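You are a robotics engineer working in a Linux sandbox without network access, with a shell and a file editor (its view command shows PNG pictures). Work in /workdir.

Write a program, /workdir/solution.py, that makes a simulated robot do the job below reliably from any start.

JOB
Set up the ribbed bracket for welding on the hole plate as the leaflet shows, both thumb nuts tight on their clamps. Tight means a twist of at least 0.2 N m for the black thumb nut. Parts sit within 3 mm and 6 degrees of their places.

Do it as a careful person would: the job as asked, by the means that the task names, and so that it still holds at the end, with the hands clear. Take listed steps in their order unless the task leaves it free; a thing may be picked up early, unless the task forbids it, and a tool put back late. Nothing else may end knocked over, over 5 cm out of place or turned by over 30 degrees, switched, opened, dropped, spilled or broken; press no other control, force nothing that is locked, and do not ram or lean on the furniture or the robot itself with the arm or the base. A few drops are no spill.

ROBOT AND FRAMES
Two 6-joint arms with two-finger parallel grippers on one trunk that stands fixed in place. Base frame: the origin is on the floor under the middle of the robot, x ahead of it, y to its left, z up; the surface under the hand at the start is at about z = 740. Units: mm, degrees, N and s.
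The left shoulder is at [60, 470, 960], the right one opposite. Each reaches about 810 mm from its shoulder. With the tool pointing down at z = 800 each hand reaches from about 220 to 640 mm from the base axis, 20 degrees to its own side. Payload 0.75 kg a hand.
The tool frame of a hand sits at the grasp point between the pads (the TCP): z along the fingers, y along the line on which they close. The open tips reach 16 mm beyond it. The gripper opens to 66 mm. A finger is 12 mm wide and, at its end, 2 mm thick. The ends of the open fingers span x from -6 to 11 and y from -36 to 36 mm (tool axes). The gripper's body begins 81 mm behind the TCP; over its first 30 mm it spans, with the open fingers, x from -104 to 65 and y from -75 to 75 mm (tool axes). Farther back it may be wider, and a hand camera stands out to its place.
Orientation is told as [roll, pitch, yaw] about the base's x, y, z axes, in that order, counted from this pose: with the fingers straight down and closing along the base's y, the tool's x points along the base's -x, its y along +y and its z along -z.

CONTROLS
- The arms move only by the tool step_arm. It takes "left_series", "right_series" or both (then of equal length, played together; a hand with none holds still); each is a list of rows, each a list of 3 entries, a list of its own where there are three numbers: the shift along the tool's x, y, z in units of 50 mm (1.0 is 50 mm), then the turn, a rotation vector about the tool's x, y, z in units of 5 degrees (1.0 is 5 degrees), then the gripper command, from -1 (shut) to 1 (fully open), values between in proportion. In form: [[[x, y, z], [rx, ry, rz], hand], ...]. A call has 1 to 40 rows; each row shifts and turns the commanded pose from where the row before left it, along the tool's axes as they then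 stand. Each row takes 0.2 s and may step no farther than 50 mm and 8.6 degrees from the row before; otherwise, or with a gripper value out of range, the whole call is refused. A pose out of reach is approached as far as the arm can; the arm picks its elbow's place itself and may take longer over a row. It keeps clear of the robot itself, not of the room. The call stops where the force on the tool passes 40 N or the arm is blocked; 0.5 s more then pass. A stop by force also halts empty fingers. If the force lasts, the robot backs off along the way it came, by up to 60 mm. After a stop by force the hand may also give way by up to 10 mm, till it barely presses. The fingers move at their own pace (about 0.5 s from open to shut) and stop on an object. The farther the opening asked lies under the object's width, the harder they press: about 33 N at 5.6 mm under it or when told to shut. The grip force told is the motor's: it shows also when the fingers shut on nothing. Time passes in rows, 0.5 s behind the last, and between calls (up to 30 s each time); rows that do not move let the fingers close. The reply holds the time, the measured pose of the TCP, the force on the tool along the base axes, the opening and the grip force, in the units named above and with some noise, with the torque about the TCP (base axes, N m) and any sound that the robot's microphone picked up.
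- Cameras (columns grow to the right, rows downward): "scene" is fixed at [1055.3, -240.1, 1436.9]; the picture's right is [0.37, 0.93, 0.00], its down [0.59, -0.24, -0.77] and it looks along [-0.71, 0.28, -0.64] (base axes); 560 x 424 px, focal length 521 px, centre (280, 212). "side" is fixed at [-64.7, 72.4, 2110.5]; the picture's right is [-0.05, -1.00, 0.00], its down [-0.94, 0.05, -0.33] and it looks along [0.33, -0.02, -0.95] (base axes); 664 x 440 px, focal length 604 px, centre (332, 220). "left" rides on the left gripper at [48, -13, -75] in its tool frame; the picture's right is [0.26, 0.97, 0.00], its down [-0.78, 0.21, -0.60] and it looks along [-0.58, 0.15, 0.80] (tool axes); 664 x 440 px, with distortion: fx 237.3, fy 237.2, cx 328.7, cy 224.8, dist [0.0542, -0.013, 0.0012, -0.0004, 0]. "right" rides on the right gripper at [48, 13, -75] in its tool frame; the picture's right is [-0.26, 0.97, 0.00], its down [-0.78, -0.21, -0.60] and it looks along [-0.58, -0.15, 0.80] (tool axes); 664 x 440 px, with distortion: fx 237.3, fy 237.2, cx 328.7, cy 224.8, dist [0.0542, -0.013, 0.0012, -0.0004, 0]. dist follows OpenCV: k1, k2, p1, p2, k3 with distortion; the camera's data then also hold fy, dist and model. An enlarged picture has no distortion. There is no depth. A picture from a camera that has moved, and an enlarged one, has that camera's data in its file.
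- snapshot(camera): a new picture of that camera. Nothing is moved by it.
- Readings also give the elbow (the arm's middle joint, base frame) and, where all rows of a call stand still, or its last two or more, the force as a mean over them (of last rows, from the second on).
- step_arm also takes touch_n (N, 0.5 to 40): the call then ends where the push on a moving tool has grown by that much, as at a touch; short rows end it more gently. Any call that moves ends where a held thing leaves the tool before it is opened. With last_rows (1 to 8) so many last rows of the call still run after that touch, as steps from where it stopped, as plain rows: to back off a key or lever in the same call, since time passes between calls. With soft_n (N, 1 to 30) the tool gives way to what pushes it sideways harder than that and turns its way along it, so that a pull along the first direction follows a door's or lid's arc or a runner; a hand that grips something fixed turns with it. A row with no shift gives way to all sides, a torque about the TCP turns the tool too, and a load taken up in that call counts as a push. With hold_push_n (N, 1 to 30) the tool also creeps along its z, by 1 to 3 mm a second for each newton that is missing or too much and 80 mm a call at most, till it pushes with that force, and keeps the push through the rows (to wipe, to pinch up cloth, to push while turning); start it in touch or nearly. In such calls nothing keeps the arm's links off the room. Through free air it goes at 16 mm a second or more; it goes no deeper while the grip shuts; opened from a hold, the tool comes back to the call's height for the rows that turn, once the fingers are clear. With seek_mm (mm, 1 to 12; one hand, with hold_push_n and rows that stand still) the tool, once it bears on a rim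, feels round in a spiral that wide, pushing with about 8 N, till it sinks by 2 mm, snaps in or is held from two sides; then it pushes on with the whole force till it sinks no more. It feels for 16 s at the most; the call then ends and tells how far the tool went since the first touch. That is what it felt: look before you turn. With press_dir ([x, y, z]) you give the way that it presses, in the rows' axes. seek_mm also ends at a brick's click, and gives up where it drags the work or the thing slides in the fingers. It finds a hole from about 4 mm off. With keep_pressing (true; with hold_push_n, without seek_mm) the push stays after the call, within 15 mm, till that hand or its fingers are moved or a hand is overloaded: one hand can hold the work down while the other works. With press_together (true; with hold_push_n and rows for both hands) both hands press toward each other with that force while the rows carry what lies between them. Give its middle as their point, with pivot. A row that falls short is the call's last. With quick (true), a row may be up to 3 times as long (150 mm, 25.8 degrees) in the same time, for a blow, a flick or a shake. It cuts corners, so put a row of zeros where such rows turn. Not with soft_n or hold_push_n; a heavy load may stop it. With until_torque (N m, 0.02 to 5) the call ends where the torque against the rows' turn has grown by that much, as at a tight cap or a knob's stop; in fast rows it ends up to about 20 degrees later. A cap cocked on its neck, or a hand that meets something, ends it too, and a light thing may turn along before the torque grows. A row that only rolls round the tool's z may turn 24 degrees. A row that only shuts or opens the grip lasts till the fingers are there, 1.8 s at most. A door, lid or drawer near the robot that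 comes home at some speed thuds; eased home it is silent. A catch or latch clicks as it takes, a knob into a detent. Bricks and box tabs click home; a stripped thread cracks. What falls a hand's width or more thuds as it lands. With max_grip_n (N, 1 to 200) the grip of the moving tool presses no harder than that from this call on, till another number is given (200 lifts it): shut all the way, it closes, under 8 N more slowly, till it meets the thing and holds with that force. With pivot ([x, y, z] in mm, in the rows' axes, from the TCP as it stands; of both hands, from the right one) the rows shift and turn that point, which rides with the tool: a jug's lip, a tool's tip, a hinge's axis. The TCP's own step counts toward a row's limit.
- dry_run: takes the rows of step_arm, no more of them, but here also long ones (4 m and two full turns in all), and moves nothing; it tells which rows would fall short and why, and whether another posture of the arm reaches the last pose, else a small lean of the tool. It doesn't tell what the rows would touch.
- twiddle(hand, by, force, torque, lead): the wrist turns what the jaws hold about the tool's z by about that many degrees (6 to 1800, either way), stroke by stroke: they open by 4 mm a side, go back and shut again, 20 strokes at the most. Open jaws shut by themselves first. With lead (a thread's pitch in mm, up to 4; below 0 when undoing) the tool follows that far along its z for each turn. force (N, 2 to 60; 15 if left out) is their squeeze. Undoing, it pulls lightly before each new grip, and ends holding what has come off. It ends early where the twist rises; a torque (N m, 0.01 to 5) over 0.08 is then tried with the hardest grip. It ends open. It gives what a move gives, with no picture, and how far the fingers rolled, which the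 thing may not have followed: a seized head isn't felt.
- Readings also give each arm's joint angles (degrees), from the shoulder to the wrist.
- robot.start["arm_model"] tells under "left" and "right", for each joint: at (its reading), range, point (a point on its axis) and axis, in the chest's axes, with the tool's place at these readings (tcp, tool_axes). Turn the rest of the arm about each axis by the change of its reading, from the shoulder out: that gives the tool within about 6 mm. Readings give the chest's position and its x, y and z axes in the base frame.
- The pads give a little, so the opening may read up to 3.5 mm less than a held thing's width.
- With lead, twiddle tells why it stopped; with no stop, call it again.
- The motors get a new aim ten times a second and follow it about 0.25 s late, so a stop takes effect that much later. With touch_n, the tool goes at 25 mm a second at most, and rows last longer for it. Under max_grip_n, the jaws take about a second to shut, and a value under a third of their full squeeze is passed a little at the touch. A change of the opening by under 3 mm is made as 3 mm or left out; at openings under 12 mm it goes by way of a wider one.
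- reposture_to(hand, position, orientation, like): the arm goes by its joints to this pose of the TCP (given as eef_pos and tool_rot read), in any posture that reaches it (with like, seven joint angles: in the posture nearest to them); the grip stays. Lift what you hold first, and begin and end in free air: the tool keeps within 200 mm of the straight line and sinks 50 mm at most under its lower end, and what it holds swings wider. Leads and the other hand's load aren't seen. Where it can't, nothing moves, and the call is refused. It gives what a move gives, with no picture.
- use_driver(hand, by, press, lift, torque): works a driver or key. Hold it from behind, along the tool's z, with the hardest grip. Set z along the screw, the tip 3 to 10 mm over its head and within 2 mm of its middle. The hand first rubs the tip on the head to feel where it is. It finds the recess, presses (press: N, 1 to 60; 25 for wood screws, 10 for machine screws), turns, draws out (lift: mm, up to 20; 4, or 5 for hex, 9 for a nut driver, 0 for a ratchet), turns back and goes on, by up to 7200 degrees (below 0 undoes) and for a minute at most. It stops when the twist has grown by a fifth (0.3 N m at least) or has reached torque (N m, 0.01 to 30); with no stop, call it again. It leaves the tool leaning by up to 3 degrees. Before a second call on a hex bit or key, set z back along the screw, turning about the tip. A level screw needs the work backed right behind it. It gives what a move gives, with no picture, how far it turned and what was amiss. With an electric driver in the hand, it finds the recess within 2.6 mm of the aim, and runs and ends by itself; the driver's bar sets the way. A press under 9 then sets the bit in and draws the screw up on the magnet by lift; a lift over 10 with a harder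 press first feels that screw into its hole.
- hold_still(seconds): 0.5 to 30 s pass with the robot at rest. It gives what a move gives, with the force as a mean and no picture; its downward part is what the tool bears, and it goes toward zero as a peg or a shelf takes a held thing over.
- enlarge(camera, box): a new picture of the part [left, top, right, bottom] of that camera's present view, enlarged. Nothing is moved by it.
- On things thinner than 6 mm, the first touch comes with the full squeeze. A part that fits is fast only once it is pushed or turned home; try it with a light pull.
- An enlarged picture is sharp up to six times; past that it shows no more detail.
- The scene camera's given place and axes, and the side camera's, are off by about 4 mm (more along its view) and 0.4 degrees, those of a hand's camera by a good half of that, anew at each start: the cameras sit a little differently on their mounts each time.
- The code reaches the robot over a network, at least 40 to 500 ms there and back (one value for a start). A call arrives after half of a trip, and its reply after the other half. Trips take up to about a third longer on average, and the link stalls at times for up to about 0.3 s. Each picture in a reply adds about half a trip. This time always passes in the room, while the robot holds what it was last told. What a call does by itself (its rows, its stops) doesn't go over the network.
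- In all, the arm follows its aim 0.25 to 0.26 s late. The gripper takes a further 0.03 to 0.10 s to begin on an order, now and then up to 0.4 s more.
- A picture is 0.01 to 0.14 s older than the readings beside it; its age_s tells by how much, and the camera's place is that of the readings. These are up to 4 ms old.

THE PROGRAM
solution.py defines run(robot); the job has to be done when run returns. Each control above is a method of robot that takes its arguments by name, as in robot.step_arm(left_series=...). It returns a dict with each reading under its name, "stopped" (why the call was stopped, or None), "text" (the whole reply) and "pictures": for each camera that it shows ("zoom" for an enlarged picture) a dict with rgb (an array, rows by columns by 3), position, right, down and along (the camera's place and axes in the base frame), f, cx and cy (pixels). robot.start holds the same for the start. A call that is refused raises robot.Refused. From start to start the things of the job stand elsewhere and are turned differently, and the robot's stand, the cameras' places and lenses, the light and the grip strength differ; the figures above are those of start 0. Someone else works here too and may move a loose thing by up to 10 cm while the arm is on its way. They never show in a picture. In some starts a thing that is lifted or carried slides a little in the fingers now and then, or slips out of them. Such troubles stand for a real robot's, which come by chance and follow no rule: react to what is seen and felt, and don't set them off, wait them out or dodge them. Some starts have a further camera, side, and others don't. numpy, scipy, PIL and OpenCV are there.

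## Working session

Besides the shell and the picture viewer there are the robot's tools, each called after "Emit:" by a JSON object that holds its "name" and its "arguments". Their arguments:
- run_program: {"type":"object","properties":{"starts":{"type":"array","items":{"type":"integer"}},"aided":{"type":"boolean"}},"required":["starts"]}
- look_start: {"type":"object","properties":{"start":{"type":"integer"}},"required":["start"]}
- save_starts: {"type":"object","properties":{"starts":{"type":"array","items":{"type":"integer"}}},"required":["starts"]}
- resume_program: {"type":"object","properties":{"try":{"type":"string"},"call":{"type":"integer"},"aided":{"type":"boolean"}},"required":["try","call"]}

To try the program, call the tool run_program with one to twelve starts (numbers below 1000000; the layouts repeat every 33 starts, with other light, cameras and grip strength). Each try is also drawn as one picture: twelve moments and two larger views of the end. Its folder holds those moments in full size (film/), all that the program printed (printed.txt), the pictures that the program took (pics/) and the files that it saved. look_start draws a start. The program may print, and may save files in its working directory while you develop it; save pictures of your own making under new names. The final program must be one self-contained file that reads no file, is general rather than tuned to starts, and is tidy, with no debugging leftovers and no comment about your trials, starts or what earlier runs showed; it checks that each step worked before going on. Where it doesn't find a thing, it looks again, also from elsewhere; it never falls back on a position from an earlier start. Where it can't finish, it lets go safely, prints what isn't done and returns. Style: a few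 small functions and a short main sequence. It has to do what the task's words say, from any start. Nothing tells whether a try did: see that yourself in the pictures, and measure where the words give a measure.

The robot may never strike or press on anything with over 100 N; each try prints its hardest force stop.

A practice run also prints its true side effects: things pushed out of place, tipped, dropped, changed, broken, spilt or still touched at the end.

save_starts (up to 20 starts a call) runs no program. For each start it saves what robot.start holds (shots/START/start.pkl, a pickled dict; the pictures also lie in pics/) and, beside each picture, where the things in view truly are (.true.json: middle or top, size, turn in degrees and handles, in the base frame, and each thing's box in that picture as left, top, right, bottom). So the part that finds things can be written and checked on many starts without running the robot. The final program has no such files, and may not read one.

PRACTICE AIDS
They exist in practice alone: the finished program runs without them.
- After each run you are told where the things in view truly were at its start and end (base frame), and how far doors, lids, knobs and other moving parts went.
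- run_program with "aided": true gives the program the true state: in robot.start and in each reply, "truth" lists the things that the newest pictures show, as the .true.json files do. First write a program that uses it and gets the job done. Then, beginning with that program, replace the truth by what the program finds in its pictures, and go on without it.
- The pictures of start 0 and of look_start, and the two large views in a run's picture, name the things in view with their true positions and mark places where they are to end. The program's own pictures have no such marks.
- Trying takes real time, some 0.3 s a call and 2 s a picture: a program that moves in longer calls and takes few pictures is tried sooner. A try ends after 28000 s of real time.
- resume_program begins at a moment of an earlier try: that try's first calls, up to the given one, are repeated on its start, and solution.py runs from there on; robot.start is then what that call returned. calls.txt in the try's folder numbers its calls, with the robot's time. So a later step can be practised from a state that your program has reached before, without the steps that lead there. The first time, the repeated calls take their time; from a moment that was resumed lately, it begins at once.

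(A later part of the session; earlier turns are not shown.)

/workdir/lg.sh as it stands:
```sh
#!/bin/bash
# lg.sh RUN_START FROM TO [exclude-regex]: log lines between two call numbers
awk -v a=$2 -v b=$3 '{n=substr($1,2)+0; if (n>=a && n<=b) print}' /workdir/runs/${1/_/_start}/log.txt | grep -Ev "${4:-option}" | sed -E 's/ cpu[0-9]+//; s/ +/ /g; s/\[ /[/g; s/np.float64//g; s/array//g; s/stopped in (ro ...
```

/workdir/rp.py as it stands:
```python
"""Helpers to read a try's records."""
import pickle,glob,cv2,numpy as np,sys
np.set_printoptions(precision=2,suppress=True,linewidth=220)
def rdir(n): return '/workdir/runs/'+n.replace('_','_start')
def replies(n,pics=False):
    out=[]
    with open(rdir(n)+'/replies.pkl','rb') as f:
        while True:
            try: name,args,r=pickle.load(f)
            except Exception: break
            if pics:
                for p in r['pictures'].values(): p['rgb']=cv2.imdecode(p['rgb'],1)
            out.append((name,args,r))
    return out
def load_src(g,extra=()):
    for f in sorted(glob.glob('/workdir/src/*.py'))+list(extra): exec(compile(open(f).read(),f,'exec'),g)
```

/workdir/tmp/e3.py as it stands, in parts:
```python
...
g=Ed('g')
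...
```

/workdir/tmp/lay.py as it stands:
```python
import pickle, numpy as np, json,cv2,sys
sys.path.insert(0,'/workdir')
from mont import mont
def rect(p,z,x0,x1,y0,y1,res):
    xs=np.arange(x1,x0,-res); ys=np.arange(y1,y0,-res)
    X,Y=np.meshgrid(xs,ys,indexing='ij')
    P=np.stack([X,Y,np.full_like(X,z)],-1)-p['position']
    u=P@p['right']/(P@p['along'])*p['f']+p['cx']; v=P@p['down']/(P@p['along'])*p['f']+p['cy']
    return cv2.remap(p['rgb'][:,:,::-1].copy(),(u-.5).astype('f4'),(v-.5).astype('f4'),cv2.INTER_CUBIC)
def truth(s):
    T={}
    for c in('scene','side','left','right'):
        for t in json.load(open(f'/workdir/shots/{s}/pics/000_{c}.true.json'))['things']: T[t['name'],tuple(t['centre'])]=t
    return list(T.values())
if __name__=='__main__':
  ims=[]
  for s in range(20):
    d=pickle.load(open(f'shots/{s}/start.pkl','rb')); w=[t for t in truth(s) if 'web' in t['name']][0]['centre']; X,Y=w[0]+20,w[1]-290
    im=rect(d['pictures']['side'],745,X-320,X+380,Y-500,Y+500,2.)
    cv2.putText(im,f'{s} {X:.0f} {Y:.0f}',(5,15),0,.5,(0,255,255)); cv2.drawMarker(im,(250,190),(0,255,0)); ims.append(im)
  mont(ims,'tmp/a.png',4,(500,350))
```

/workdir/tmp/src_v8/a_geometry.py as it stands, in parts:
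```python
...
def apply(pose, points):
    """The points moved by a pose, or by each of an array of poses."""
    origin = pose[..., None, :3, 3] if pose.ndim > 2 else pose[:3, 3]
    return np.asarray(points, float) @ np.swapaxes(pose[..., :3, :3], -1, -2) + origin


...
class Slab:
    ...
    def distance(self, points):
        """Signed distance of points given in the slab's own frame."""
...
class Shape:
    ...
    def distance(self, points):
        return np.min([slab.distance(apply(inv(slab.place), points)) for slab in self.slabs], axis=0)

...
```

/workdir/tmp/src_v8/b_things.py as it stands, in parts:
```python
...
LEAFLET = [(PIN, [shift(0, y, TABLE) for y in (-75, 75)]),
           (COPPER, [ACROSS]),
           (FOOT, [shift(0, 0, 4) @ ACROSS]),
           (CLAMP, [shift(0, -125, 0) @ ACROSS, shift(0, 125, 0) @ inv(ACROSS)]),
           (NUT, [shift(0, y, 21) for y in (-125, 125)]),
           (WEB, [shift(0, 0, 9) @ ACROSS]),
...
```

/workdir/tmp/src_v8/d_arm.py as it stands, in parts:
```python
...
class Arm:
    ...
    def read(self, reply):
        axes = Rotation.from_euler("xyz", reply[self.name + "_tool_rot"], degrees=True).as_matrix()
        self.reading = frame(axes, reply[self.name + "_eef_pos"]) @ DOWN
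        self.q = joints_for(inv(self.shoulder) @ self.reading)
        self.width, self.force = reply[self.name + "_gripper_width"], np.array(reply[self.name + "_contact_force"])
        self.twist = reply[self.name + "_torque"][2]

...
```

```bash
cd /workdir && grep -H -E "MISHAP|CAUGHT" runs/02[5-9]_start*/log.txt | sed -E 's/runs\///; s/\/log.txt//; s/ cpu[0-9]+//' | cut -c1-110; W=200 ./lg.sh 031_33 539 563 "settle|register" | head -60
```

```text
025_start0:[549 t1163] MISHAP the weld boss is not where it was seen <[-102, 277, -15] y-36.0 t0> <[118, -20, 
025_start0:[564 t1193] MISHAP the fingers missed the weld boss <[-102, 277, -15] y-36.0 t0> <[118, -20, -15] y
025_start0:[572 t1207] MISHAP the fingers missed the weld boss <[-102, 277, -15] y-36.0 t0> <[118, -20, -15] y
025_start0:[576 t1213] MISHAP the weld boss is not where it was seen <[-102, 277, -15] y-36.0 t0> <[118, -20, 
025_start0:[613 t1294] MISHAP the weld boss is not where it was seen <[-102, 277, -15] y-36.0 t0> <[118, -20, 
025_start1:[202 t369] MISHAP the thumb nut is not where it was seen <[99, 87, -17] y128.0 t0> <[-178, 91, -17]
025_start1:[230 t419] MISHAP the thumb nut is not where it was seen <[99, 88, -17] y125.0 t0> <[-178, 91, -17]
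025_start1:[258 t471] MISHAP the thumb nut is not where it was seen <[145, 15, -11] y31.0 t90> <[-178, 91, -17
025_start1:[269 t488] MISHAP no hand can take the thumb nut <[145, 15, -11] y31.0 t90> <[-178, 91, -17] y-129.
025_start1:[271 t493] MISHAP no hand can take the thumb nut <[145, 15, -11] y31.0 t90> <[-178, 91, -17] y-129.
025_start1:[273 t495] MISHAP no hand can take the thumb nut <[145, 15, -11] y31.0 t90> <[-178, 91, -17] y-129.
025_start1:[275 t497] MISHAP no hand can take the thumb nut <[145, 15, -11] y31.0 t90> <[-178, 91, -17] y-129.
025_start1:[277 t500] MISHAP no hand can take the thumb nut <[145, 15, -11] y31.0 t90> <[-178, 91, -17] y-129.
025_start1:[279 t502] MISHAP no hand can take the thumb nut <[145, 15, -11] y31.0 t90> <[-178, 91, -17] y-129.
025_start1:[281 t504] MISHAP no hand can take the thumb nut <[145, 15, -11] y31.0 t90> <[-178, 91, -17] y-129.
025_start1:[357 t638] MISHAP the rib does not sit in its place <[58, 356, 5] y0.0 t0> <[58, 312, 5] y0.0 t0> <
025_start1:[382 t672] MISHAP the rib does not sit in its place <[58, 356, 5] y0.0 t0> <[58, 312, 5] y0.0 t0> <
025_start1:[407 t704] MISHAP the rib does not sit in its place <[58, 356, 5] y0.0 t0> <[58, 312, 5] y0.0 t0> <
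025_start1:[431 t736] MISHAP the rib does not sit in its place <[58, 356, 5] y0.0 t0> <[58, 312, 5] y0.0 t0> <
025_start1:[570 t1006] MISHAP the rib does not sit in its place <[1, 49, 34] y179.0 t0> <[0, 17, 34] y180.0 t0
025_start1:[596 t1039] MISHAP no hand can take the top plate <[184, -313, -22] y-72.0 t0>
025_start1:[598 t1070] MISHAP no hand can take the top plate <[184, -313, -22] y-72.0 t0>
025_start1:[600 t1100] MISHAP no hand can take the top plate <[184, -313, -22] y-72.0 t0>
025_start1:[602 t1132] MISHAP no hand can take the top plate <[184, -313, -22] y-72.0 t0>
025_start1:[604 t1160] MISHAP no hand can take the top plate <[184, -313, -22] y-72.0 t0>
025_start11:[57 t115] MISHAP no hand can take the strap clamp <[-119, 4, -14] y-109.0 t0> <[127, -104, -18] y1
025_start11:[59 t147] MISHAP no hand can take the strap clamp <[-119, 4, -14] y-109.0 t0> <[127, -104, -18] y1
025_start11:[61 t161] MISHAP no hand can take the strap clamp <[-119, 4, -14] y-109.0 t0> <[127, -104, -18] y1
025_start11:[63 t174] MISHAP no hand can take the strap clamp <[-119, 4, -14] y-109.0 t0> <[127, -104, -18] y1
025_start11:[65 t186] MISHAP no hand can take the strap clamp <[-119, 4, -14] y-109.0 t0> <[127, -104, -18] y1
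025_start14:[247 t476] MISHAP the fingers missed the strap clamp <[-141, -87, -18] y68.0 t11> <[0, -115, 11] y
025_start14:[251 t485] MISHAP the strap clamp is not where it was seen <[-141, -87, -18] y68.0 t11> <[0, -115,
025_start14:[261 t508] MISHAP the strap clamp is not where it was seen <[-141, -87, -18] y68.0 t11> <[0, -115,
025_start14:[275 t543] MISHAP the fingers missed the strap clamp <[-141, -87, -18] y68.0 t11> <[0, -115, 11] y
025_start14:[279 t554] MISHAP the strap clamp is not where it was seen <[-141, -87, -18] y68.0 t11> <[0, -115,
025_start14:[671 t1280] MISHAP the rib slipped out of the fingers <[58, 356, 5] y0.0 t0> <[58, 312, 5] y0.0 t0
025_start14:[706 t1335] MISHAP the rib does not sit in its place <[58, 356, 5] y0.0 t0> <[58, 312, 5] y0.0 t0>
025_start14:[836 t1568] MISHAP the top plate is not where it was seen <[121, -247, -13] y-136.0 t7>
025_start14:[857 t1609] MISHAP the right arm was stopped: stopped in row 6 (right hand): the force on the tool
025_start14:[869 t1627] MISHAP the right arm was stopped: stopped in row 6 (right hand): the force on the tool
025_start14:[880 t1645] MISHAP the right arm was stopped: stopped in row 8 (right hand): the force on the tool
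025_start14:[902 t1676] MISHAP the right arm was stopped: stopped in row 2 (right hand): the force on the tool
025_start16:[97 t196] CAUGHT the left arm cannot reach there
025_start16:[97 t196] MISHAP the left arm cannot reach there <[83, 466, 1] y-116.0 t0> <[3, -79, 25] y78.0 t8>
025_start16:[354 t668] MISHAP the thumb nut is not where it was seen <[196, -161, -17] y-89.0 t0> <[0, -125, 2
026_start11:[190 t384] MISHAP no hand can take the foot plate <[-21, -311, -13] y-97.0 t0>
026_start11:[192 t390] MISHAP no hand can take the foot plate <[-21, -311, -13] y-97.0 t0>
026_start11:[194 t396] MISHAP no hand can take the foot plate <[-21, -311, -13] y-97.0 t0>
026_start11:[196 t402] MISHAP no hand can take the foot plate <[-21, -311, -13] y-97.0 t0>
026_start11:[198 t408] MISHAP no hand can take the foot plate <[-21, -311, -13] y-97.0 t0>
026_start14:[265 t511] MISHAP the strap clamp slipped out of the fingers <[-131, -86, -18] y49.0 t11> <[0, -11
026_start14:[314 t611] MISHAP the thumb nut is not where it was seen <[115, 186, -17] y68.0 t0> <[-196, -198, 
026_start14:[331 t648] MISHAP the thumb nut slipped out of the fingers <[115, 186, -17] y68.0 t0> <[-58, -122,
026_start14:[788 t1485] MISHAP the right arm was stopped: stopped in row 5 (right hand): the force on the tool
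026_start5:[211 t475] MISHAP the strap clamp slipped out of the fingers <[0, -116, 11] y-90.0 t0> <[-112, 95, 
026_start5:[566 t1326] MISHAP the top plate slipped out of the fingers <[74, -200, -4] y-105.0 t7>
026_start6:[581 t1158] MISHAP the weld boss is not where it was seen <[-220, -93, -15] y-135.0 t0> <[0, -60, 6
026_start7:[148 t322] MISHAP the foot plate is not where it was seen <[-17, -281, -13] y-87.0 t0>
026_start7:[497 t1061] CAUGHT the rib does not go in
026_start7:[581 t1210] MISHAP no hand can take the top plate <[106, -289, -12] y-85.0 t0>
026_start7:[583 t1242] MISHAP no hand can take the top plate <[106, -289, -12] y-85.0 t0>
026_start7:[585 t1275] MISHAP no hand can take the top plate <[106, -289, -12] y-85.0 t0>
026_start7:[587 t1307] MISHAP no hand can take the top plate <[106, -289, -12] y-85.0 t0>
026_start7:[589 t1340] MISHAP no hand can take the top plate <[106, -289, -12] y-85.0 t0>
028_start14:[5 t658] MISHAP the thumb nut lies the other way up <[115, 186, -17] y68.0 t0> <[-58, -122, 8] y22
029_start20:[544 t998] CAUGHT the web does not go in
029_start20:[544 t998] MISHAP the web does not go in 
029_start20:[547 t1003] MISHAP the web cannot be brought to its place 
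029_start20:[556 t1020] MISHAP the web is not where it was seen 
029_start20:[567 t1043] MISHAP the web is not where it was seen 
029_start20:[619 t1140] MISHAP the web is not where it was seen 
029_start20:[680 t1260] MISHAP the web is not where it was seen 
029_start20:[690 t1280] MISHAP the web is not where it was seen 
029_start20:[701 t1303] MISHAP the web is not where it was seen 
029_start22:[285 t556] MISHAP the strap clamp slipped out of the fingers 
029_start22:[774 t1487] MISHAP the weld boss slipped out of the fingers 
029_start23:[250 t537] CAUGHT the strap clamp does not go in
029_start23:[250 t537] MISHAP the strap clamp does not go in 
029_start23:[324 t648] CAUGHT the strap clamp does not go in
029_start23:[324 t648] MISHAP the strap clamp does not go in 
029_start23:[337 t677] MISHAP the strap clamp is not where it was seen 
029_start25:[148 t301] MISHAP the copper plate slipped out of the fingers 
029_start25:[672 t1227] MISHAP the top plate slipped out of the fingers 
029_start26:[79 t165] MISHAP no hand can take the weld boss 
029_start26:[657 t1293] MISHAP the weld boss is not where it was seen 
029_start26:[670 t1320] MISHAP the weld boss is not where it was seen 
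029_start26:[678 t1334] MISHAP no hand can take the weld boss 
029_start26:[736 t1469] MISHAP the weld boss is not where it was seen 
029_start26:[752 t1502] MISHAP the weld boss is not where it was seen 
029_start26:[766 t1522] MISHAP no hand can take the weld boss 
029_start26:[816 t1624] MISHAP a weld boss is not to be found 
029_start28:[76 t180] MISHAP no hand can take the weld boss 
029_start28:[133 t337] MISHAP a weld boss is not to be found 
029_start28:[247 t622] CAUGHT the copper plate slipped out of the fingers
029_start28:[247 t622] MISHAP the copper plate slipped out of the fingers 
029_start28:[314 t779] MISHAP the copper plate is not where it was seen 
029_start28:[324 t804] MISHAP the copper plate is not where it was seen 
029_start28:[334 t830] MISHAP the copper plate is not where it was seen 
029_start28:[342 t844] MISHAP no hand can take the copper plate 
029_start28:[352 t896] MISHAP the copper plate is not where it was seen 
029_start28:[360 t910] MISHAP no hand can take the copper plate 
029_start28:[370 t962] MISHAP the copper plate is not where it was seen 
[539 t1057] MISHAP the web was let fall <[82, 111, -1] y27.0 t83>
[548 t1070] option web 0.24 [38.12 215.07 -20.59] [-0.01 1. 0.05]
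[548 t1070] option web 0.19 [73.92 209.45 -20.97] [-1. 0.01 -0.08]
[548 t1070] option web 0.19 [0.99 -2.76 28.16] [0. 0. 1.]
[548 t1070] option web 0.19 [0.69 215.21 -21.38] [-0. 1. 0.06]
[548 t1070] option web 0.12 [14.14 99.16 79.42] [-0.08 -0.01 1. ]
[548 t1070] option web 0.12 [-21.58 288.56 8.79] [0. 0. 1.]
[548 t1070] option web 0.53 [86.12 111.24 -3.1 ] [-0.41 0.91 0.12]
[548 t1070] option web 0.53 [86.14 111.27 -3.09] [-0.41 0.91 0.12]
[548 t1070] option web 0.52 [86.15 111.26 -3.13] [-0.41 0.91 0.11]
[548 t1070] option web 0.52 [86.12 111.24 -3.08] [-0.41 0.91 0.12]
[548 t1070] option web 0.52 [86.13 111.24 -3.11] [-0.41 0.91 0.11]
[548 t1070] option web 0.52 [86.13 111.25 -3.1 ] [-0.41 0.91 0.11]
[548 t1070] option web 0.52 [86.15 111.26 -3.13] [-0.41 0.91 0.11]
[548 t1070] option web 0.52 [86.16 111.25 -3.12] [-0.41 0.91 0.11]
[548 t1070] option web 0.42 [86.38 111.25 -2.78] [-0.42 0.91 0.08]
[548 t1070] option web 0.19 [74.26 209.61 -21.12] [-1. -0.01 -0.07]
[548 t1070] option web 0.19 [1.13 -1.39 28.29] [0. 0. 1.]
[548 t1070] option web 0.17 [51.56 208.63 -20.72] [1. -0. -0.]
[548 t1070] option web 0.12 [17.22 99.91 83.48] [-0.1 -0.02 0.99]
[548 t1070] option web 0.11 [-21.14 288.12 8.16] [0. 0. 1.]
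[548 t1070] plan web 9.98 ('left', 'fit', ([32., 0., 54.]), 20, 36, 50)
[550 t1088] close web #162 score 0.76 n1200 [-0.09 0.33 -0.19 0.16 0.3 -0.12]
[553 t1094] gripped left 0.00 20 [-1.2 -0.9 -0.53 -0.21 0.17 -0.27]
[554 t1094] MISHAP the fingers missed the web <[86, 111, -3] y26.0 t83>
[556 t1098] plan web 10.69 ('left', 'fit', ([-32., 0., 54.]), 20, 40, 45)
[558 t1105] close web #163 score 0.72 n1029 [0.1 -0.43 0.48 -0.02 -0.1 0.01]
[561 t1110] gripped left 0.00 20 [1.05 -0.32 -0.96 -0.05 -0.12 0.23]
[562 t1111] MISHAP the fingers missed the web <[86, 111, -3] y26.0 t83>
```

```bash
cd /workdir && cat tmp/hs2.py tmp/hs.py tmp/f2.py; cat src/c_vision.py
```

```text
"""hs2.py RUN_START LASTCALL: replays a try, saving close looks and the views of later searches."""
import sys,os,pickle,re,cv2,numpy as np
sys.path.insert(0,'/workdir')
from rp import replies,rdir
def go(n,last):
    src=open(rdir(n)+'/solution.py').read()
    G={'__name__':'sol'}; exec(src,G)
    R=replies(n)
    dec=lambda r: dict(r,pictures={k:dict(p,rgb=cv2.imdecode(p['rgb'],1)) for k,p in r['pictures'].items()})
    class Robot:
        Refused=KeyError; i=0; start=dec(R[0][2]); truth=None
        def __getattr__(s,name):
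            def call(**k):
                s.i+=1
                if s.i>min(last,len(R)-1): raise EOFError
                assert R[s.i][0]==name,(s.i,name,R[s.i][0])
                return dec(R[s.i][2])
            return call
    robot=Robot(); cells=[]; closes=[]; seen=set()
    pk=lambda v: dict(pic=dict(rgb=v.rgb,f=v.f,cx=v.centre[0]+.5,cy=v.centre[1]+.5),pose=v.pose,clear=v.clear)
    for k in('trace','checkpoint','say'): G[k]=lambda *a:None
    def note(what,*a):
        if what=='close':
            name,found,view,bodies,others=a
            closes.append(dict(call=robot.i,name=name,score=found.score,count=found.count,view=pk(view),pose=found.motion@bodies[0][1],parts=[p.pose for p in cells[0].parts]))
    G['note']=note
    def Cell(r): cells.append(G['RealCell'](r)); return cells[0]
    def identify(cell,kind,views,area,apart,least,hints=()):
        if robot.i not in seen and any(p.kind is kind and p.pose is None for p in cell.parts):
            seen.add(robot.i)
            if len(seen)>1:
                pickle.dump(dict(views=[pk(v) for v in views],kind=kind.name,area=area,hints=hints,parts=[(p.pose,p.place,p.last_pose) for p in cell.parts],
                    bases=[a.base for a in cell.arms],errors=[a.errors for a in cell.arms],mounts=[a.mount for a in cell.arms]),open(rdir(n)+f'/search{robot.i}.pkl','wb'))
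                print(n,robot.i,kind.name,len(views),flush=True)
        return G['real_identify'](cell,kind,views,area,apart,least,hints)
    G['DEV']['robot']=robot; robot.t=0; robot.calls=0; robot.origin=np.zeros(3); robot.start['t']=0
    G.update(Cell=Cell,identify=identify)
    try: G['run'].__closure__[0].cell_contents(robot)
    except EOFError: pass
    except AssertionError as e: print('diverged',e)
    pickle.dump(closes,open(rdir(n)+'/closes.pkl','wb')); print(n,'done',robot.i,len(closes),flush=True)
for a in sys.argv[1:]:
    n,last=a.split(':'); go(n,int(last))
"""hs.py RUN_START...: replays a try up to its first survey and saves the views and the arms' state."""
import sys,os,pickle,re,cv2,numpy as np
sys.path.insert(0,'/workdir')
from rp import replies,rdir
def go(n):
    src=open(rdir(n)+'/solution.py').read()
    G={'__name__':'sol'}; exec(src,G)
    R=replies(n)
    dec=lambda r: dict(r,pictures={k:dict(p,rgb=cv2.imdecode(p['rgb'],1)) for k,p in r['pictures'].items()})
    class Robot:
        Refused=KeyError; i=0; start=dec(R[0][2]); truth=None
        def __getattr__(s,name):
            def call(**k):
                s.i+=1
                assert R[s.i][0]==name,(s.i,name,R[s.i][0])
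                return dec(R[s.i][2])
            return call
    robot=Robot(); cells=[]
    for k in('trace','checkpoint','say','note'): G[k]=lambda *a:None
    def Cell(r): cells.append(G['RealCell'](r)); return cells[0]
    def identify(cell,kind,views,*a):
        pickle.dump(dict(views=[dict(pic=dict(rgb=v.rgb,f=v.f,cx=v.centre[0]+.5,cy=v.centre[1]+.5),pose=v.pose,clear=v.clear) for v in views],
            bases=[a.base for a in cell.arms],errors=[a.errors for a in cell.arms],mounts=[a.mount for a in cell.arms]),open(rdir(n)+'/survey.pkl','wb'))
        print(n,robot.i,len(views)); raise EOFError
    G.update(Cell=Cell,install=G['real_install'],prepare=G['real_prepare'],identify=identify)
    try: G['run'].__closure__[0].cell_contents(robot)
    except EOFError: pass
for n in sys.argv[1:]: go(n)
"""f2.py RUN_START...: the finder against the truth."""
exec(open('/workdir/tmp/sv.py').read())
import time
ALL='025_0 025_1 025_2 025_3 025_11 025_13 025_14 025_15 025_16 024_12 024_17 024_4 024_5 024_6 024_7 024_8 024_9 023_10 023_18 018_0 018_1 018_14 023_3 023_5 023_16'.split()
def setup(n):
    run,s=n.split('_'); s=int(s)
    O,T=things(s); V=views(run,s); d=pickle.load(open(f'/workdir/runs/{run}_start{s}/survey.pkl','rb'))
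    class R: start=pickle.load(open(f'/workdir/shots/{s}/start.pkl','rb'))
    cell=Cell(R)
    for k,a in enumerate(cell.arms):
        a.base=d['bases'][k]
        if 'errors' in d: a.errors=d['errors'][k]
    return cell,V,T
def centre(kind,pose): return apply(pose,(kind.shape.corners.min(0)+kind.shape.corners.max(0))/2)
# ---------------------------------------------------------------- pictures and model fitting

BINS = 8
RANDOM = np.random.default_rng(1)


class View:
    """An undistorted picture, where it was taken from, and which of it the robot's blocks (sets of corners) hide."""

    def __init__(self, picture, pose, blocks=()):
        self.rgb, self.pose = picture["rgb"], pose
        self.f, self.centre = picture["f"], np.array([picture["cx"], picture["cy"]]) - 0.5
        self.image = cv2.GaussianBlur(np.log(self.rgb.astype(np.float32) + 30), (0, 0), 0.9)
        self.clear, self.maps = self.mask(blocks, 2 + int(self.f / 80)), {}

    def mask(self, blocks, rim):
        """A picture of 0 where the blocks are, with a rim of so many pixels, and of 1 elsewhere."""
        mask = np.pad(np.ones(np.subtract(self.rgb.shape[:2], 6), np.uint8), 3)
        for corners in blocks:
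            if apply(inv(self.pose), corners)[:, 2].min() > 5:
                hull = cv2.convexHull(self.pixels(corners).astype(np.int32))
                cv2.polylines(cv2.fillConvexPoly(mask, hull, 0), [hull], True, 0, rim)
        return mask

    def pixels(self, points):
        local = apply(inv(self.pose), points)
        return local[..., :2] / np.maximum(local[..., 2:], 1.0) * self.f + self.centre

    def index(self, pixels):
        rows, cols = self.clear.shape
        return (pixels[..., 1] + 0.5).clip(0, rows - 1).astype(int), (pixels[..., 0] + 0.5).clip(0, cols - 1).astype(int)

    def sees(self, points):
        return self.clear[self.index(self.pixels(points))] > 0

    def misses(self, blocks, points):
        """Which of the points are not in line with any of the blocks."""
        return self.mask(blocks, 3)[self.index(self.pixels(points))] > 0

    def colours(self, points):
        return np.exp(self.image[self.index(self.pixels(points))]) - 29

    def scale(self, point):
        """Pixels to the mm."""
        return self.f / norm(point - self.pose[:3, 3])

    def edge_map(self, slack):
        """For each direction, how clear an edge lies within slack pixels: 0 to 255."""
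        if 0 not in self.maps:
            dx, dy = cv2.Sobel(self.image, -1, 1, 0) / 8, cv2.Sobel(self.image, -1, 0, 1) / 8
            xx, xy, yy = (cv2.GaussianBlur((a * b).mean(2), (0, 0), 0.8) for a, b in ((dx, dx), (dx, dy), (dy, dy)))
            power = np.sqrt(np.hypot(xx - yy, 2 * xy))
            sharp = np.maximum(power - cv2.GaussianBlur(power, (0, 0), 2.5) - 0.4 * np.median(power), 0)
            twice = np.arctan2(2 * xy, xx - yy)
            clarity = 255 * sharp / (sharp + 0.006) * self.clear
            self.maps[0] = [(clarity * np.maximum(np.cos(twice - 2 * np.pi * k / BINS), 0) ** 2).astype(np.uint8) for k in range(BINS)]
        if slack not in self.maps:
            disc = cv2.getStructuringElement(cv2.MORPH_ELLIPSE, (2 * slack - 1,) * 2)
            self.maps[slack] = np.stack([cv2.GaussianBlur(cv2.dilate(m, disc), (0, 0), 0.6 * slack) for m in self.maps[0]])
        return self.maps[slack]

    def nearest_edges(self, pixels, normals, reach):
        """Offset along the normal to the nearest edge, and that edge's strength from 0 to 1."""
        steps = np.arange(-reach - 4, reach + 4.1, 0.5)
        lines = pixels[:, None] + steps[:, None] * normals[:, None]
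        across = normals[:, None, ::-1] * [1, -1]
        profile = sum(cv2.remap(self.image, (lines + k * across).astype(np.float32), None, cv2.INTER_LINEAR,
                                borderMode=cv2.BORDER_REPLICATE) for k in (-1.5, 0, 1.5)) / 3
        slope = np.sqrt(((profile[:, 2:] - profile[:, :-2]) ** 2).mean(2))
        left, mid, right = slope[:, 6:-8], slope[:, 7:-7], slope[:, 8:-6]
        sharp = np.maximum(mid - np.minimum(slope[:, 1:-13], slope[:, 13:-1]) - 0.002, 0)
        strength = sharp / (sharp + 0.008) * ((mid >= left) & (mid > right))
        offsets = steps[8:-8] + 0.25 * (left - right) / np.minimum(left - 2 * mid + right, -1e-9)
        best = np.argmax(strength * np.exp(-(steps[8:-8] / reach) ** 2), axis=1)
        rows = np.arange(len(pixels))
        return offsets[rows, best].clip(-reach, reach), strength[rows, best]


def visible_edges(view, bodies, others=(), most=1200):
    """Points, pixels and picture normals of those edges of the bodies (shape, pose) that the view should show."""
    eye, found = view.pose[:3, 3], []
    for shape, pose in bodies:
        edges, local_eye = shape.edges, apply(inv(pose), eye)
        sight = local_eye - edges[:, :3]
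        first, second = (sight * edges[:, 6:9]).sum(1) > 0, (sight * edges[:, 9:12]).sum(1) > 0
        edges = edges[np.where(edges[:, 12] > 0, first | second, first ^ second)]
        lifted = edges[:, :3] + 0.3 * unit(edges[:, 6:9] + edges[:, 9:12])
        found.append(np.c_[apply(pose, edges[:, :3]), edges[:, 3:6] @ pose[:3, :3].T, apply(pose, lifted)])
    found = np.vstack(found)
    pixels = view.pixels(found[:, :3])
    along = view.pixels(found[:, :3] + found[:, 3:6]) - pixels
    length = norm(along, axis=1)
    keep = np.flatnonzero((view.clear[view.index(pixels)] > 0) & (RANDOM.random(len(found)) < length / min(1.5, np.median(length))))
    keep = thinned(keep, 2 * most)
    for shape, pose in [*bodies, *others]:
        keep = keep[~shape.hides(pose, found[keep, 6:], eye)]
    keep = thinned(keep, most)
    return found[keep, :3], pixels[keep], unit(along[keep])[:, ::-1] * [1, -1]


def thinned(items, most):
    return items[np.linspace(0, len(items) - 1, min(most, len(items))).astype(int)]


def direction_bins(normals):
    return np.round(np.arctan2(normals[..., 1], normals[..., 0]) / np.pi * BINS).astype(int) % BINS


def pixel_rates(view, points, about, spread):
    """How the points' pixels move with each column of spread, a step (shift, rotation vector) of one sigma."""
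    moves = spread[:3].T + np.cross(np.radians(spread[3:].T), (points - about)[:, None])
    return (view.pixels(points[:, None] + 0.01 * moves) - view.pixels(points)[:, None]) / 0.01


def search_steps(view, pixels, normals, rates):
    """The few steps, in sigmas, that lay the most edge samples on edges: a coarse-to-fine random search."""
    size, bins = rates.shape[1], direction_bins(normals)
    flat = rates.transpose(1, 0, 2).reshape(size, -1).astype(np.float32)
    metric = flat @ flat.T / len(pixels)
    width = np.sqrt(np.trace(metric))
    steps = np.vstack([np.zeros(size), RANDOM.normal(size=(int(np.clip(6 * width ** 2, 200, 2500)), size)) * 1.2])
    for slack in [s for s in (13, 8, 5, 3, 2, 1) if s <= max(2.0, width / 2.5)]:
        for _ in range(2):
            spots = pixels.astype(np.float32) + (steps.astype(np.float32) @ flat).reshape(len(steps), -1, 2)
            scores = view.edge_map(slack)[(bins, *view.index(spots))].mean(1) / 255 - 0.004 * (steps ** 2).sum(1)
            best = distinct(steps[np.argsort(-scores)[:250]], metric, slack, 8)
            jitter = np.linalg.cholesky(inv(metric * size / slack ** 2 + 2 * np.eye(size)))
            steps = np.vstack([best, *(b + RANDOM.normal(size=(70, size)) @ jitter.T for b in best)])
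    return best[:3]


def distinct(steps, metric, apart, count):
    kept = []
    while len(steps) and len(kept) < count:
        kept.append(steps[0])
        away = steps - steps[0]
        steps = steps[((away @ metric) * away).sum(1) > apart ** 2]
    return np.array(kept)


class Fit:
    """A step in sigmas of a spread, the weight (inverse covariance) that backs it, and the share of edges confirmed."""

    def __init__(self, about, spread, step=np.zeros(6), weight=np.eye(6), score=0.0, count=0):
        self.about, self.spread, self.step, self.weight, self.score, self.count = about, spread, step, weight, score, count
        self.motion = motion(spread @ step, about)


def share_confirmed(pixels, normals, confirmed):
    """The mean over edge samples: edges that fall together count once, and it takes edges that run in all directions."""
    weights = 1 / cKDTree(pixels).query_ball_point(pixels, max(3, 24 * norm(pixels.std(0)) / len(pixels)), return_length=True)
    share, facing = np.average(confirmed, weights=weights), (circle(2)[:20:3] @ normals.T) ** 4 * weights / weights.sum()
    return min(share, 0.2 + ((facing @ confirmed + 0.03 * share) / (facing.sum(1) + 0.03)).min())


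def settle_fit(view, bodies, others, about, spread, step):
    """Least squares on the nearest edges, from the given step in sigmas."""
    for reach in (3.0, 2.0):
        moved = motion(spread @ step, about)
        points, _, normals = visible_edges(view, [(shape, moved @ pose) for shape, pose in bodies], others)
        if len(points) < 12:
            return Fit(about, spread)
        points = apply(inv(moved), points)
        for _ in range(3):
            now = apply(motion(spread @ step, about), points)
            offsets, strength = view.nearest_edges(view.pixels(now), normals, reach)
            rates = (pixel_rates(view, now, about + spread[:3] @ step, spread) * normals[:, None]).sum(2)
            trust = strength / (1 + (offsets / (0.35 * reach)) ** 2) ** 2 * min(1, 300 / len(points))
            weight = (rates.T * trust) @ rates + np.eye(6)
            step = step + np.linalg.solve(weight, (rates.T * trust) @ offsets - step)
    score = share_confirmed(view.pixels(now), normals, strength * np.exp(-offsets ** 2))
    return Fit(about, spread, step, weight, score - 0.002 * step @ step, len(points))


def fit(view, bodies, about, spread, others=()):
    """Move the bodies as one, within the doubt given as spread about a point, till their edges lie on the picture's."""
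    points, pixels, normals = visible_edges(view, bodies, others, most=200)
    if len(points) < 12:
        return Fit(about, spread)
    steps = search_steps(view, pixels, normals, pixel_rates(view, points, about, spread))
    return max((settle_fit(view, bodies, others, about, spread, step) for step in steps), key=lambda f: f.score)


def fused(fits):
    """What fits of the same thing in different views tell together."""
    weight = sum(f.weight - np.eye(6) for f in fits) + np.eye(6)
    step = np.linalg.solve(weight, sum(f.weight @ f.step for f in fits))
    return Fit(fits[0].about, fits[0].spread, step, weight, np.mean([f.score for f in fits]), sum(f.count for f in fits))


def sweep(view, shape, attitudes, spots, cell, landing=None):
    """Lay the shape in each attitude on each of the spots, a cell apart; the best (score, pose) of each neighbourhood.

    If given, landing(attitude, spots) tells at which heights.
    """
    tiles = spots[:, :2] // (30 + shape.radius) @ [1000, 1]
    found = []
    for tile in np.unique(tiles):
        near, options = spots[tiles == tile], []
        centre = near.mean(0)
        edge_map = view.edge_map(min((2, 3, 5, 8, 13), key=lambda s: abs(s - 0.7 * cell * view.scale(centre))))
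        for attitude in attitudes:
            points, _, normals = visible_edges(view, [(shape, shift(*centre) @ attitude)], most=80)
            if landing:
                near[:, 2] = landing(attitude, near)
            if len(points) >= 12:
                bins, index = direction_bins(normals), view.index(view.pixels(points + (near - centre)[:, None]))
                scores = (edge_map[(bins, *index)] - 0.4 * edge_map[(bins - BINS // 2, *index)]).mean(1) / 255
                options.append((scores.max(), shift(*near[scores.argmax()]) @ attitude))
        found += sorted(options, key=lambda option: -option[0])[:2]
    return sorted(found, key=lambda option: -option[0])


def grid(low, high, cell, z=0.0):
    x, y = np.meshgrid(*(np.arange(a, b, cell) for a, b in zip(low, high)))
    return np.c_[x.ravel(), y.ravel(), np.full(x.size, z)]


def camera_pose(picture):
    return frame(Rotation.from_matrix(np.c_[picture["right"], picture["down"], picture["along"]]).as_matrix(), picture["position"])


def picture_of(robot, camera, pose, points):
    """An enlarged picture that takes in the points, from the camera that stands at the pose."""
    lens, local = robot.start["pictures"][camera], apply(inv(pose), points)
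    size = np.array(lens["rgb"].shape[1::-1])
    pixels = (local[:, :2] / np.maximum(local[:, 2:], 1.0) * lens["f"] * 1.02 + [lens["cx"], lens["cy"]]).clip(0, size)
    half = size / 2 * np.clip(((np.ptp(pixels, axis=0) + 16) / size).max(), 1 / 6, 1)
    centre = np.clip((pixels.min(0) + pixels.max(0)) / 2, half, size - half)
    return robot.enlarge(camera=camera, box=[round(v) for v in (*(centre - half), *(centre + half))])["pictures"]["zoom"]
```

```bash
cd /workdir && cat src/a_geometry.py | sed -n 1,214p; cat tmp/sv.py | head -30
```

```text
"""Sets up the ribbed bracket on the hole plate, as the leaflet shows.

Things are found by laying edge models of them on camera pictures. All poses are 4 x 4 matrices in the station's
frame: origin in the middle of the hole plate's top, x away from the robot, y along the plate, z up; mm and degrees.
"""
import copy
import itertools
from contextlib import suppress
from functools import partial

import cv2
import numpy as np
from numpy.linalg import inv, norm
from scipy.spatial import ConvexHull, cKDTree
from scipy.spatial.transform import Rotation

# ---------------------------------------------------------------- poses

UP = np.array([0.0, 0.0, 1.0])
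SAME = np.eye(4)


def rot(vector):
    return Rotation.from_rotvec(np.radians(vector)).as_matrix()


def rotvec(matrix):
    return np.degrees(Rotation.from_matrix(matrix).as_rotvec())


def frame(axes=np.eye(3), origin=(0, 0, 0)):
    pose = np.eye(4)
    pose[:3, :3], pose[:3, 3] = axes, origin
    return pose


def shift(*offset):
    return frame(origin=offset)


def turn(axis, degrees):
    """A turn about axis 0, 1 or 2; an array of angles gives an array of turns."""
    radians, i, j = np.radians(degrees), (axis + 1) % 3, (axis + 2) % 3
    pose = np.tile(SAME, (*np.shape(radians), 1, 1))
    pose[..., i, i] = pose[..., j, j] = np.cos(radians)
    pose[..., j, i], pose[..., i, j] = np.sin(radians), -np.sin(radians)
    return pose


def apply(pose, points):
    """The points moved by a pose, or by each of an array of poses."""
    origin = pose[..., None, :3, 3] if pose.ndim > 2 else pose[:3, 3]
    return np.asarray(points, float) @ np.swapaxes(pose[..., :3, :3], -1, -2) + origin


def unit(vectors):
    return vectors / np.maximum(norm(vectors, axis=-1, keepdims=True), 1e-9)


def motion(step, about=np.zeros(3)):
    """The motion of a step (shift, rotation vector) that turns about the given point."""
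    return frame(rot(step[3:]), about + step[:3]) @ shift(*-about)


def gap(start, end):
    """The step (shift, rotation vector) that leads from one pose to another."""
    return np.r_[end[:3, 3] - start[:3, 3], rotvec(end[:3, :3] @ start[:3, :3].T)]


def angle(a, b):
    return np.degrees(np.arccos(np.clip((a * b).sum(-1), -1, 1)))


def ramp(value, start, full):
    """0 up to start, 1 at full, and growing on from there."""
    return np.maximum((value - start) / (full - start), 0)


def doubt(shifts, turns, axes=SAME):
    """A spread: one column for each way in which a pose may be off by one sigma, along and about the given axes."""
    return np.kron(np.eye(2), axes[:3, :3]) * np.r_[np.broadcast_to(shifts, 3), np.broadcast_to(turns, 3)]


# ---------------------------------------------------------------- shapes

def outline(length, width, radius=0.0, x=0.0, y=0.0):
    """A rectangle with rounded corners, anticlockwise."""
    steps = np.linspace(0, 90, 7) if radius else [45]
    return np.array([(x + sx * (length / 2 - radius) + radius * np.cos(np.radians(90 * k + a)),
                      y + sy * (width / 2 - radius) + radius * np.sin(np.radians(90 * k + a)))
                     for k, (sx, sy) in enumerate([(1, 1), (-1, 1), (-1, -1), (1, -1)]) for a in steps])


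def circle(diameter, x=0.0, y=0.0):
    a = np.linspace(0, 2 * np.pi, 40, endpoint=False)
    return np.c_[x + diameter / 2 * np.cos(a), y + diameter / 2 * np.sin(a)]


def side_normals(loop):
    along = unit(np.roll(loop, -1, 0) - loop)
    return np.c_[along[:, 1], -along[:, 0], np.zeros(len(loop))]


def inset(loop, by):
    after = side_normals(loop)[:, :2]
    before = np.roll(after, 1, 0)
    return loop - by * (after + before) / (1 + (after * before).sum(1, keepdims=True))


class Slab:
    """Loops (points, lower chamfer, upper chamfer) extruded from z0 to z1; all but the first are holes."""
    CELL, RIM = 0.2, 8.0

    def __init__(self, loops, z0, z1, place=SAME):
        self.loops = [(p if i == 0 else p[::-1], lo, hi) for i, (p, lo, hi) in enumerate(loops)]
        self.z0, self.z1, self.place = z0, z1, place
        self.low, self.high = np.r_[loops[0][0].min(0), z0], np.r_[loops[0][0].max(0), z1]
        self.fields = [self.field([inset(p, (lo, 0, hi)[k]) for p, lo, hi in self.loops]) for k in range(3)]

    def field(self, loops):
        size = np.ceil((self.high - self.low + 2 * self.RIM)[:2] / self.CELL).astype(int) + 1
        solid = np.zeros(size[::-1], np.uint8)
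        corners = [np.round((p - self.low[:2] + self.RIM) / self.CELL * 16).astype(np.int32) for p in loops]
        cv2.fillPoly(solid, corners, 1, shift=4)
        return (cv2.distanceTransform(1 - solid, cv2.DIST_L2, 5) - cv2.distanceTransform(solid, cv2.DIST_L2, 5)) * self.CELL

    def distance(self, points):
        """Signed distance of points given in the slab's own frame."""
        flat = points[..., :2] - self.low[:2] + self.RIM
        near = np.clip(flat, 0, (np.array(self.fields[0].shape[::-1]) - 1) * self.CELL)
        col, row = np.moveaxis(np.round(near / self.CELL).astype(int), -1, 0)
        lower, middle, upper = (f[row, col] for f in self.fields)
        under, over = self.z0 - points[..., 2], points[..., 2] - self.z1
        return np.maximum.reduce([middle + norm(flat - near, axis=-1), under, over,
                                  (lower + under) * 0.707, (upper + over) * 0.707])

    def hides(self, points, eye):
        """Which of the points it hides from the eye (both in its own frame)."""
        rays = eye - points + 1e-9
        a, b = (self.low - points) / rays, (self.high - points) / rays
        enter, leave = np.minimum(a, b).max(1).clip(0), np.maximum(a, b).min(1).clip(None, 1)
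        hidden = enter < leave
        share = enter[hidden, None] + (leave - enter)[hidden, None] * np.linspace(0.12, 0.995, 14) ** 2
        hidden[hidden] = (self.distance(points[hidden, None] + share[..., None] * rays[hidden, None]) < -0.05).any(1)
        return hidden

    def solid(self):
        """Points that fill it, 2 mm apart at most."""
        axes = [np.linspace(lo + 0.2, hi - 0.2, int((hi - lo) / 2) + 2) for lo, hi in zip(self.low, self.high)]
        points = np.stack(np.meshgrid(*axes), -1).reshape(-1, 3)
        return apply(self.place, points[self.distance(points) < 0.4])

    def edges(self, spacing):
        """Samples of its edges, as rows of: point, tangent, the two faces' normals, 1 for a crease."""
        rows = []
        for loop, lo, hi in self.loops:
            walls = side_normals(loop)
            for z, chamfer, cap in ((self.z0, lo, -UP), (self.z1, hi, UP)):
                caps, bevels = np.tile(cap, (len(loop), 1)), unit(walls + cap)
                rims = [(0, 0, walls, caps)] if not chamfer else [(chamfer, 0, bevels, caps), (0, chamfer, walls, bevels)]
                for inward, back, first, second in rims:
                    rows.append(rim_samples(inset(loop, inward), z - cap[2] * back, first, second, spacing))
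            height = self.z1 - hi - self.z0 - lo
            count = max(1, round(height / spacing))
            for z in self.z0 + lo + height * (np.arange(count) + 0.5) / count:
                before = np.roll(walls, 1, 0)
                rows.append(np.c_[loop, np.full(len(loop), z), np.tile(UP, (len(loop), 1)), walls, before,
                                  (walls * before).sum(1) < 0.85])
        rows = np.vstack(rows)
        axes = [rows[:, k:k + 3] @ self.place[:3, :3].T for k in (3, 6, 9)]
        return np.c_[apply(self.place, rows[:, :3]), *axes, rows[:, 12]]


def rim_samples(loop, z, first, second, spacing):
    sides = np.roll(loop, -1, 0) - loop
    lengths = norm(sides, axis=1)
    ends = np.cumsum(lengths)
    count = max(12, round(ends[-1] / spacing))
    at = (np.arange(count) + 0.37) * ends[-1] / count
    k = np.searchsorted(ends, at)
    points = loop[k] + unit(sides[k]) * (at - ends[k] + lengths[k])[:, None]
    return np.c_[points, np.full(count, z), unit(sides[k]), np.zeros(count), first[k], second[k], np.ones(count)]


class Shape:
    """A rigid body made of slabs."""

    def __init__(self, *slabs, spacing=1.2):
        self.slabs = slabs
        self.edges = np.vstack([slab.edges(spacing) for slab in slabs])
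        self.solid = np.vstack([slab.solid() for slab in slabs])
        self.corners = self.edges[ConvexHull(self.edges[:, :3]).vertices, :3]
        self.middle = self.solid.mean(0)
        self.radius = norm(self.corners - self.middle, axis=1).max()

    def distance(self, points):
        return np.min([slab.distance(apply(inv(slab.place), points)) for slab in self.slabs], axis=0)

    def hides(self, pose, points, eye):
        backs = [inv(pose @ slab.place) for slab in self.slabs]
        return np.any([slab.hides(apply(b, points), apply(b, eye)) for slab, b in zip(self.slabs, backs)], axis=0)


def hull_points(corners, spacing):
    """Points that cover the surface of the corners' convex hull."""
    points = [corners]
    for a, b, c in corners[ConvexHull(corners).simplices]:
        count = int(norm([a - b, b - c, c - a], axis=1).max() / spacing) + 1
        shares = np.array([(i, j) for i in range(count + 1) for j in range(count + 1 - i)]) / count
        points.append(a + shares @ [b - a, c - a])
    points = np.vstack(points)
    return points[np.unique(np.round(points / spacing), axis=0, return_index=True)[1]]


import sys; sys.path.insert(0,'/workdir'); sys.path.insert(0,'/workdir/tmp')
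from rp import *
from lay import truth as layout
load_src(globals())
Cell,install,prepare=RealCell,real_install,real_prepare
NAMES={'copper backing plate':COPPER,'bracket foot plate':FOOT,'bracket top plate':TOP,'bracket web':WEB,'bracket rib':RIB,'locating pin':PIN,'weld boss':BOSS,'strap clamp':CLAMP,'black thumb nut':NUT}
def things(s):
    T=layout(s); w=[t for t in T if 'web' in t['name']][0]['centre']; O=np.array([w[0]+20,w[1]-290,765])
    return O,[(NAMES[t['name']],np.array(t['centre'])-O,t['yaw'],t['tilt']) for t in T]
def views(run,s):
    out=[]
    for v in pickle.load(open(f'/workdir/runs/{run}_start{s}/survey.pkl','rb'))['views']:
        V=View(v['pic'],v['pose']); V.clear=v['clear']; out.append(V)
    return out
STARTS=[0,1,3,5,7,8,9,10,12,14]
```

```bash
cd /workdir && export OMP_NUM_THREADS=1 && cat > tmp/g1.py <<'E'
exec(open('/workdir/tmp/sv.py').read())
from collections import Counter
PAD=np.array([(x,0,z) for z in np.arange(15.75,-10,-0.5) for x in np.arange(np.interp(z,[-15,16],[-13.5,-2])+.25,np.interp(z,[-15,16],[14.5,8]),0.5)])
for kind,_ in LEAFLET:
    a=np.array([min((kind.shape.distance(apply(g.pose,PAD+[0,s*(g.width/2-1),0]))<0).sum() for s in(-1,1))/4 for g in kind.grasps])
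    print(kind.name,len(a),np.histogram(a,[0,1,3,6,10,20,40,1000])[0])
    print('   ',Counter((tuple(g.point),g.width) for g,x in zip(kind.grasps,a) if x<3))
E
python3 tmp/g1.py; (for a in 031_40:900 031_50:470; do python3 tmp/hs.py ${a%:*}; python3 tmp/hs2.py $a; done > tmp/hs_a.txt 2>&1 &) ; (for a in 031_52:730 031_56:420 031_51:900; do python3 tmp/hs.py ${a%:*}; python3 tmp/hs2.py $a; done > tmp/hs_b.txt 2>&1 &); ls shots | tr '\n' ' '
```

```text
locating pin 36 [ 0  0  0  0  0  0 36]
    Counter()
copper plate 470 [  0   0   0   0  88  70 312]
    Counter()
foot plate 470 [  0   0   0   0   0 123 347]
    Counter()
strap clamp 306 [  0   0   0   0   0  12 294]
    Counter()
thumb nut 194 [  0   0   0   0   0  14 180]
    Counter()
web 200 [48  8  0  0 28 18 98]
    Counter({((np.float64(-32.0), np.float64(0.0), np.float64(54.0)), 20): 28, ((np.float64(32.0), np.float64(0.0), np.float64(54.0)), 20): 28})
rib 249 [  0   0   0   0  92  46 111]
    Counter()
top plate 480 [  0   0   0   0   0  35 445]
    Counter()
weld boss 194 [  0   0   0   0   0  18 176]
    Counter()
0 1 10 11 12 13 14 15 16 17 18 19 2 20 21 22 23 24 25 26 27 28 29 3 30 31 32 33 34 35 36 37 38 39 4 40 41 42 43 44 45 46 47 48 49 5 50 51 52 6 7 8 9 
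```

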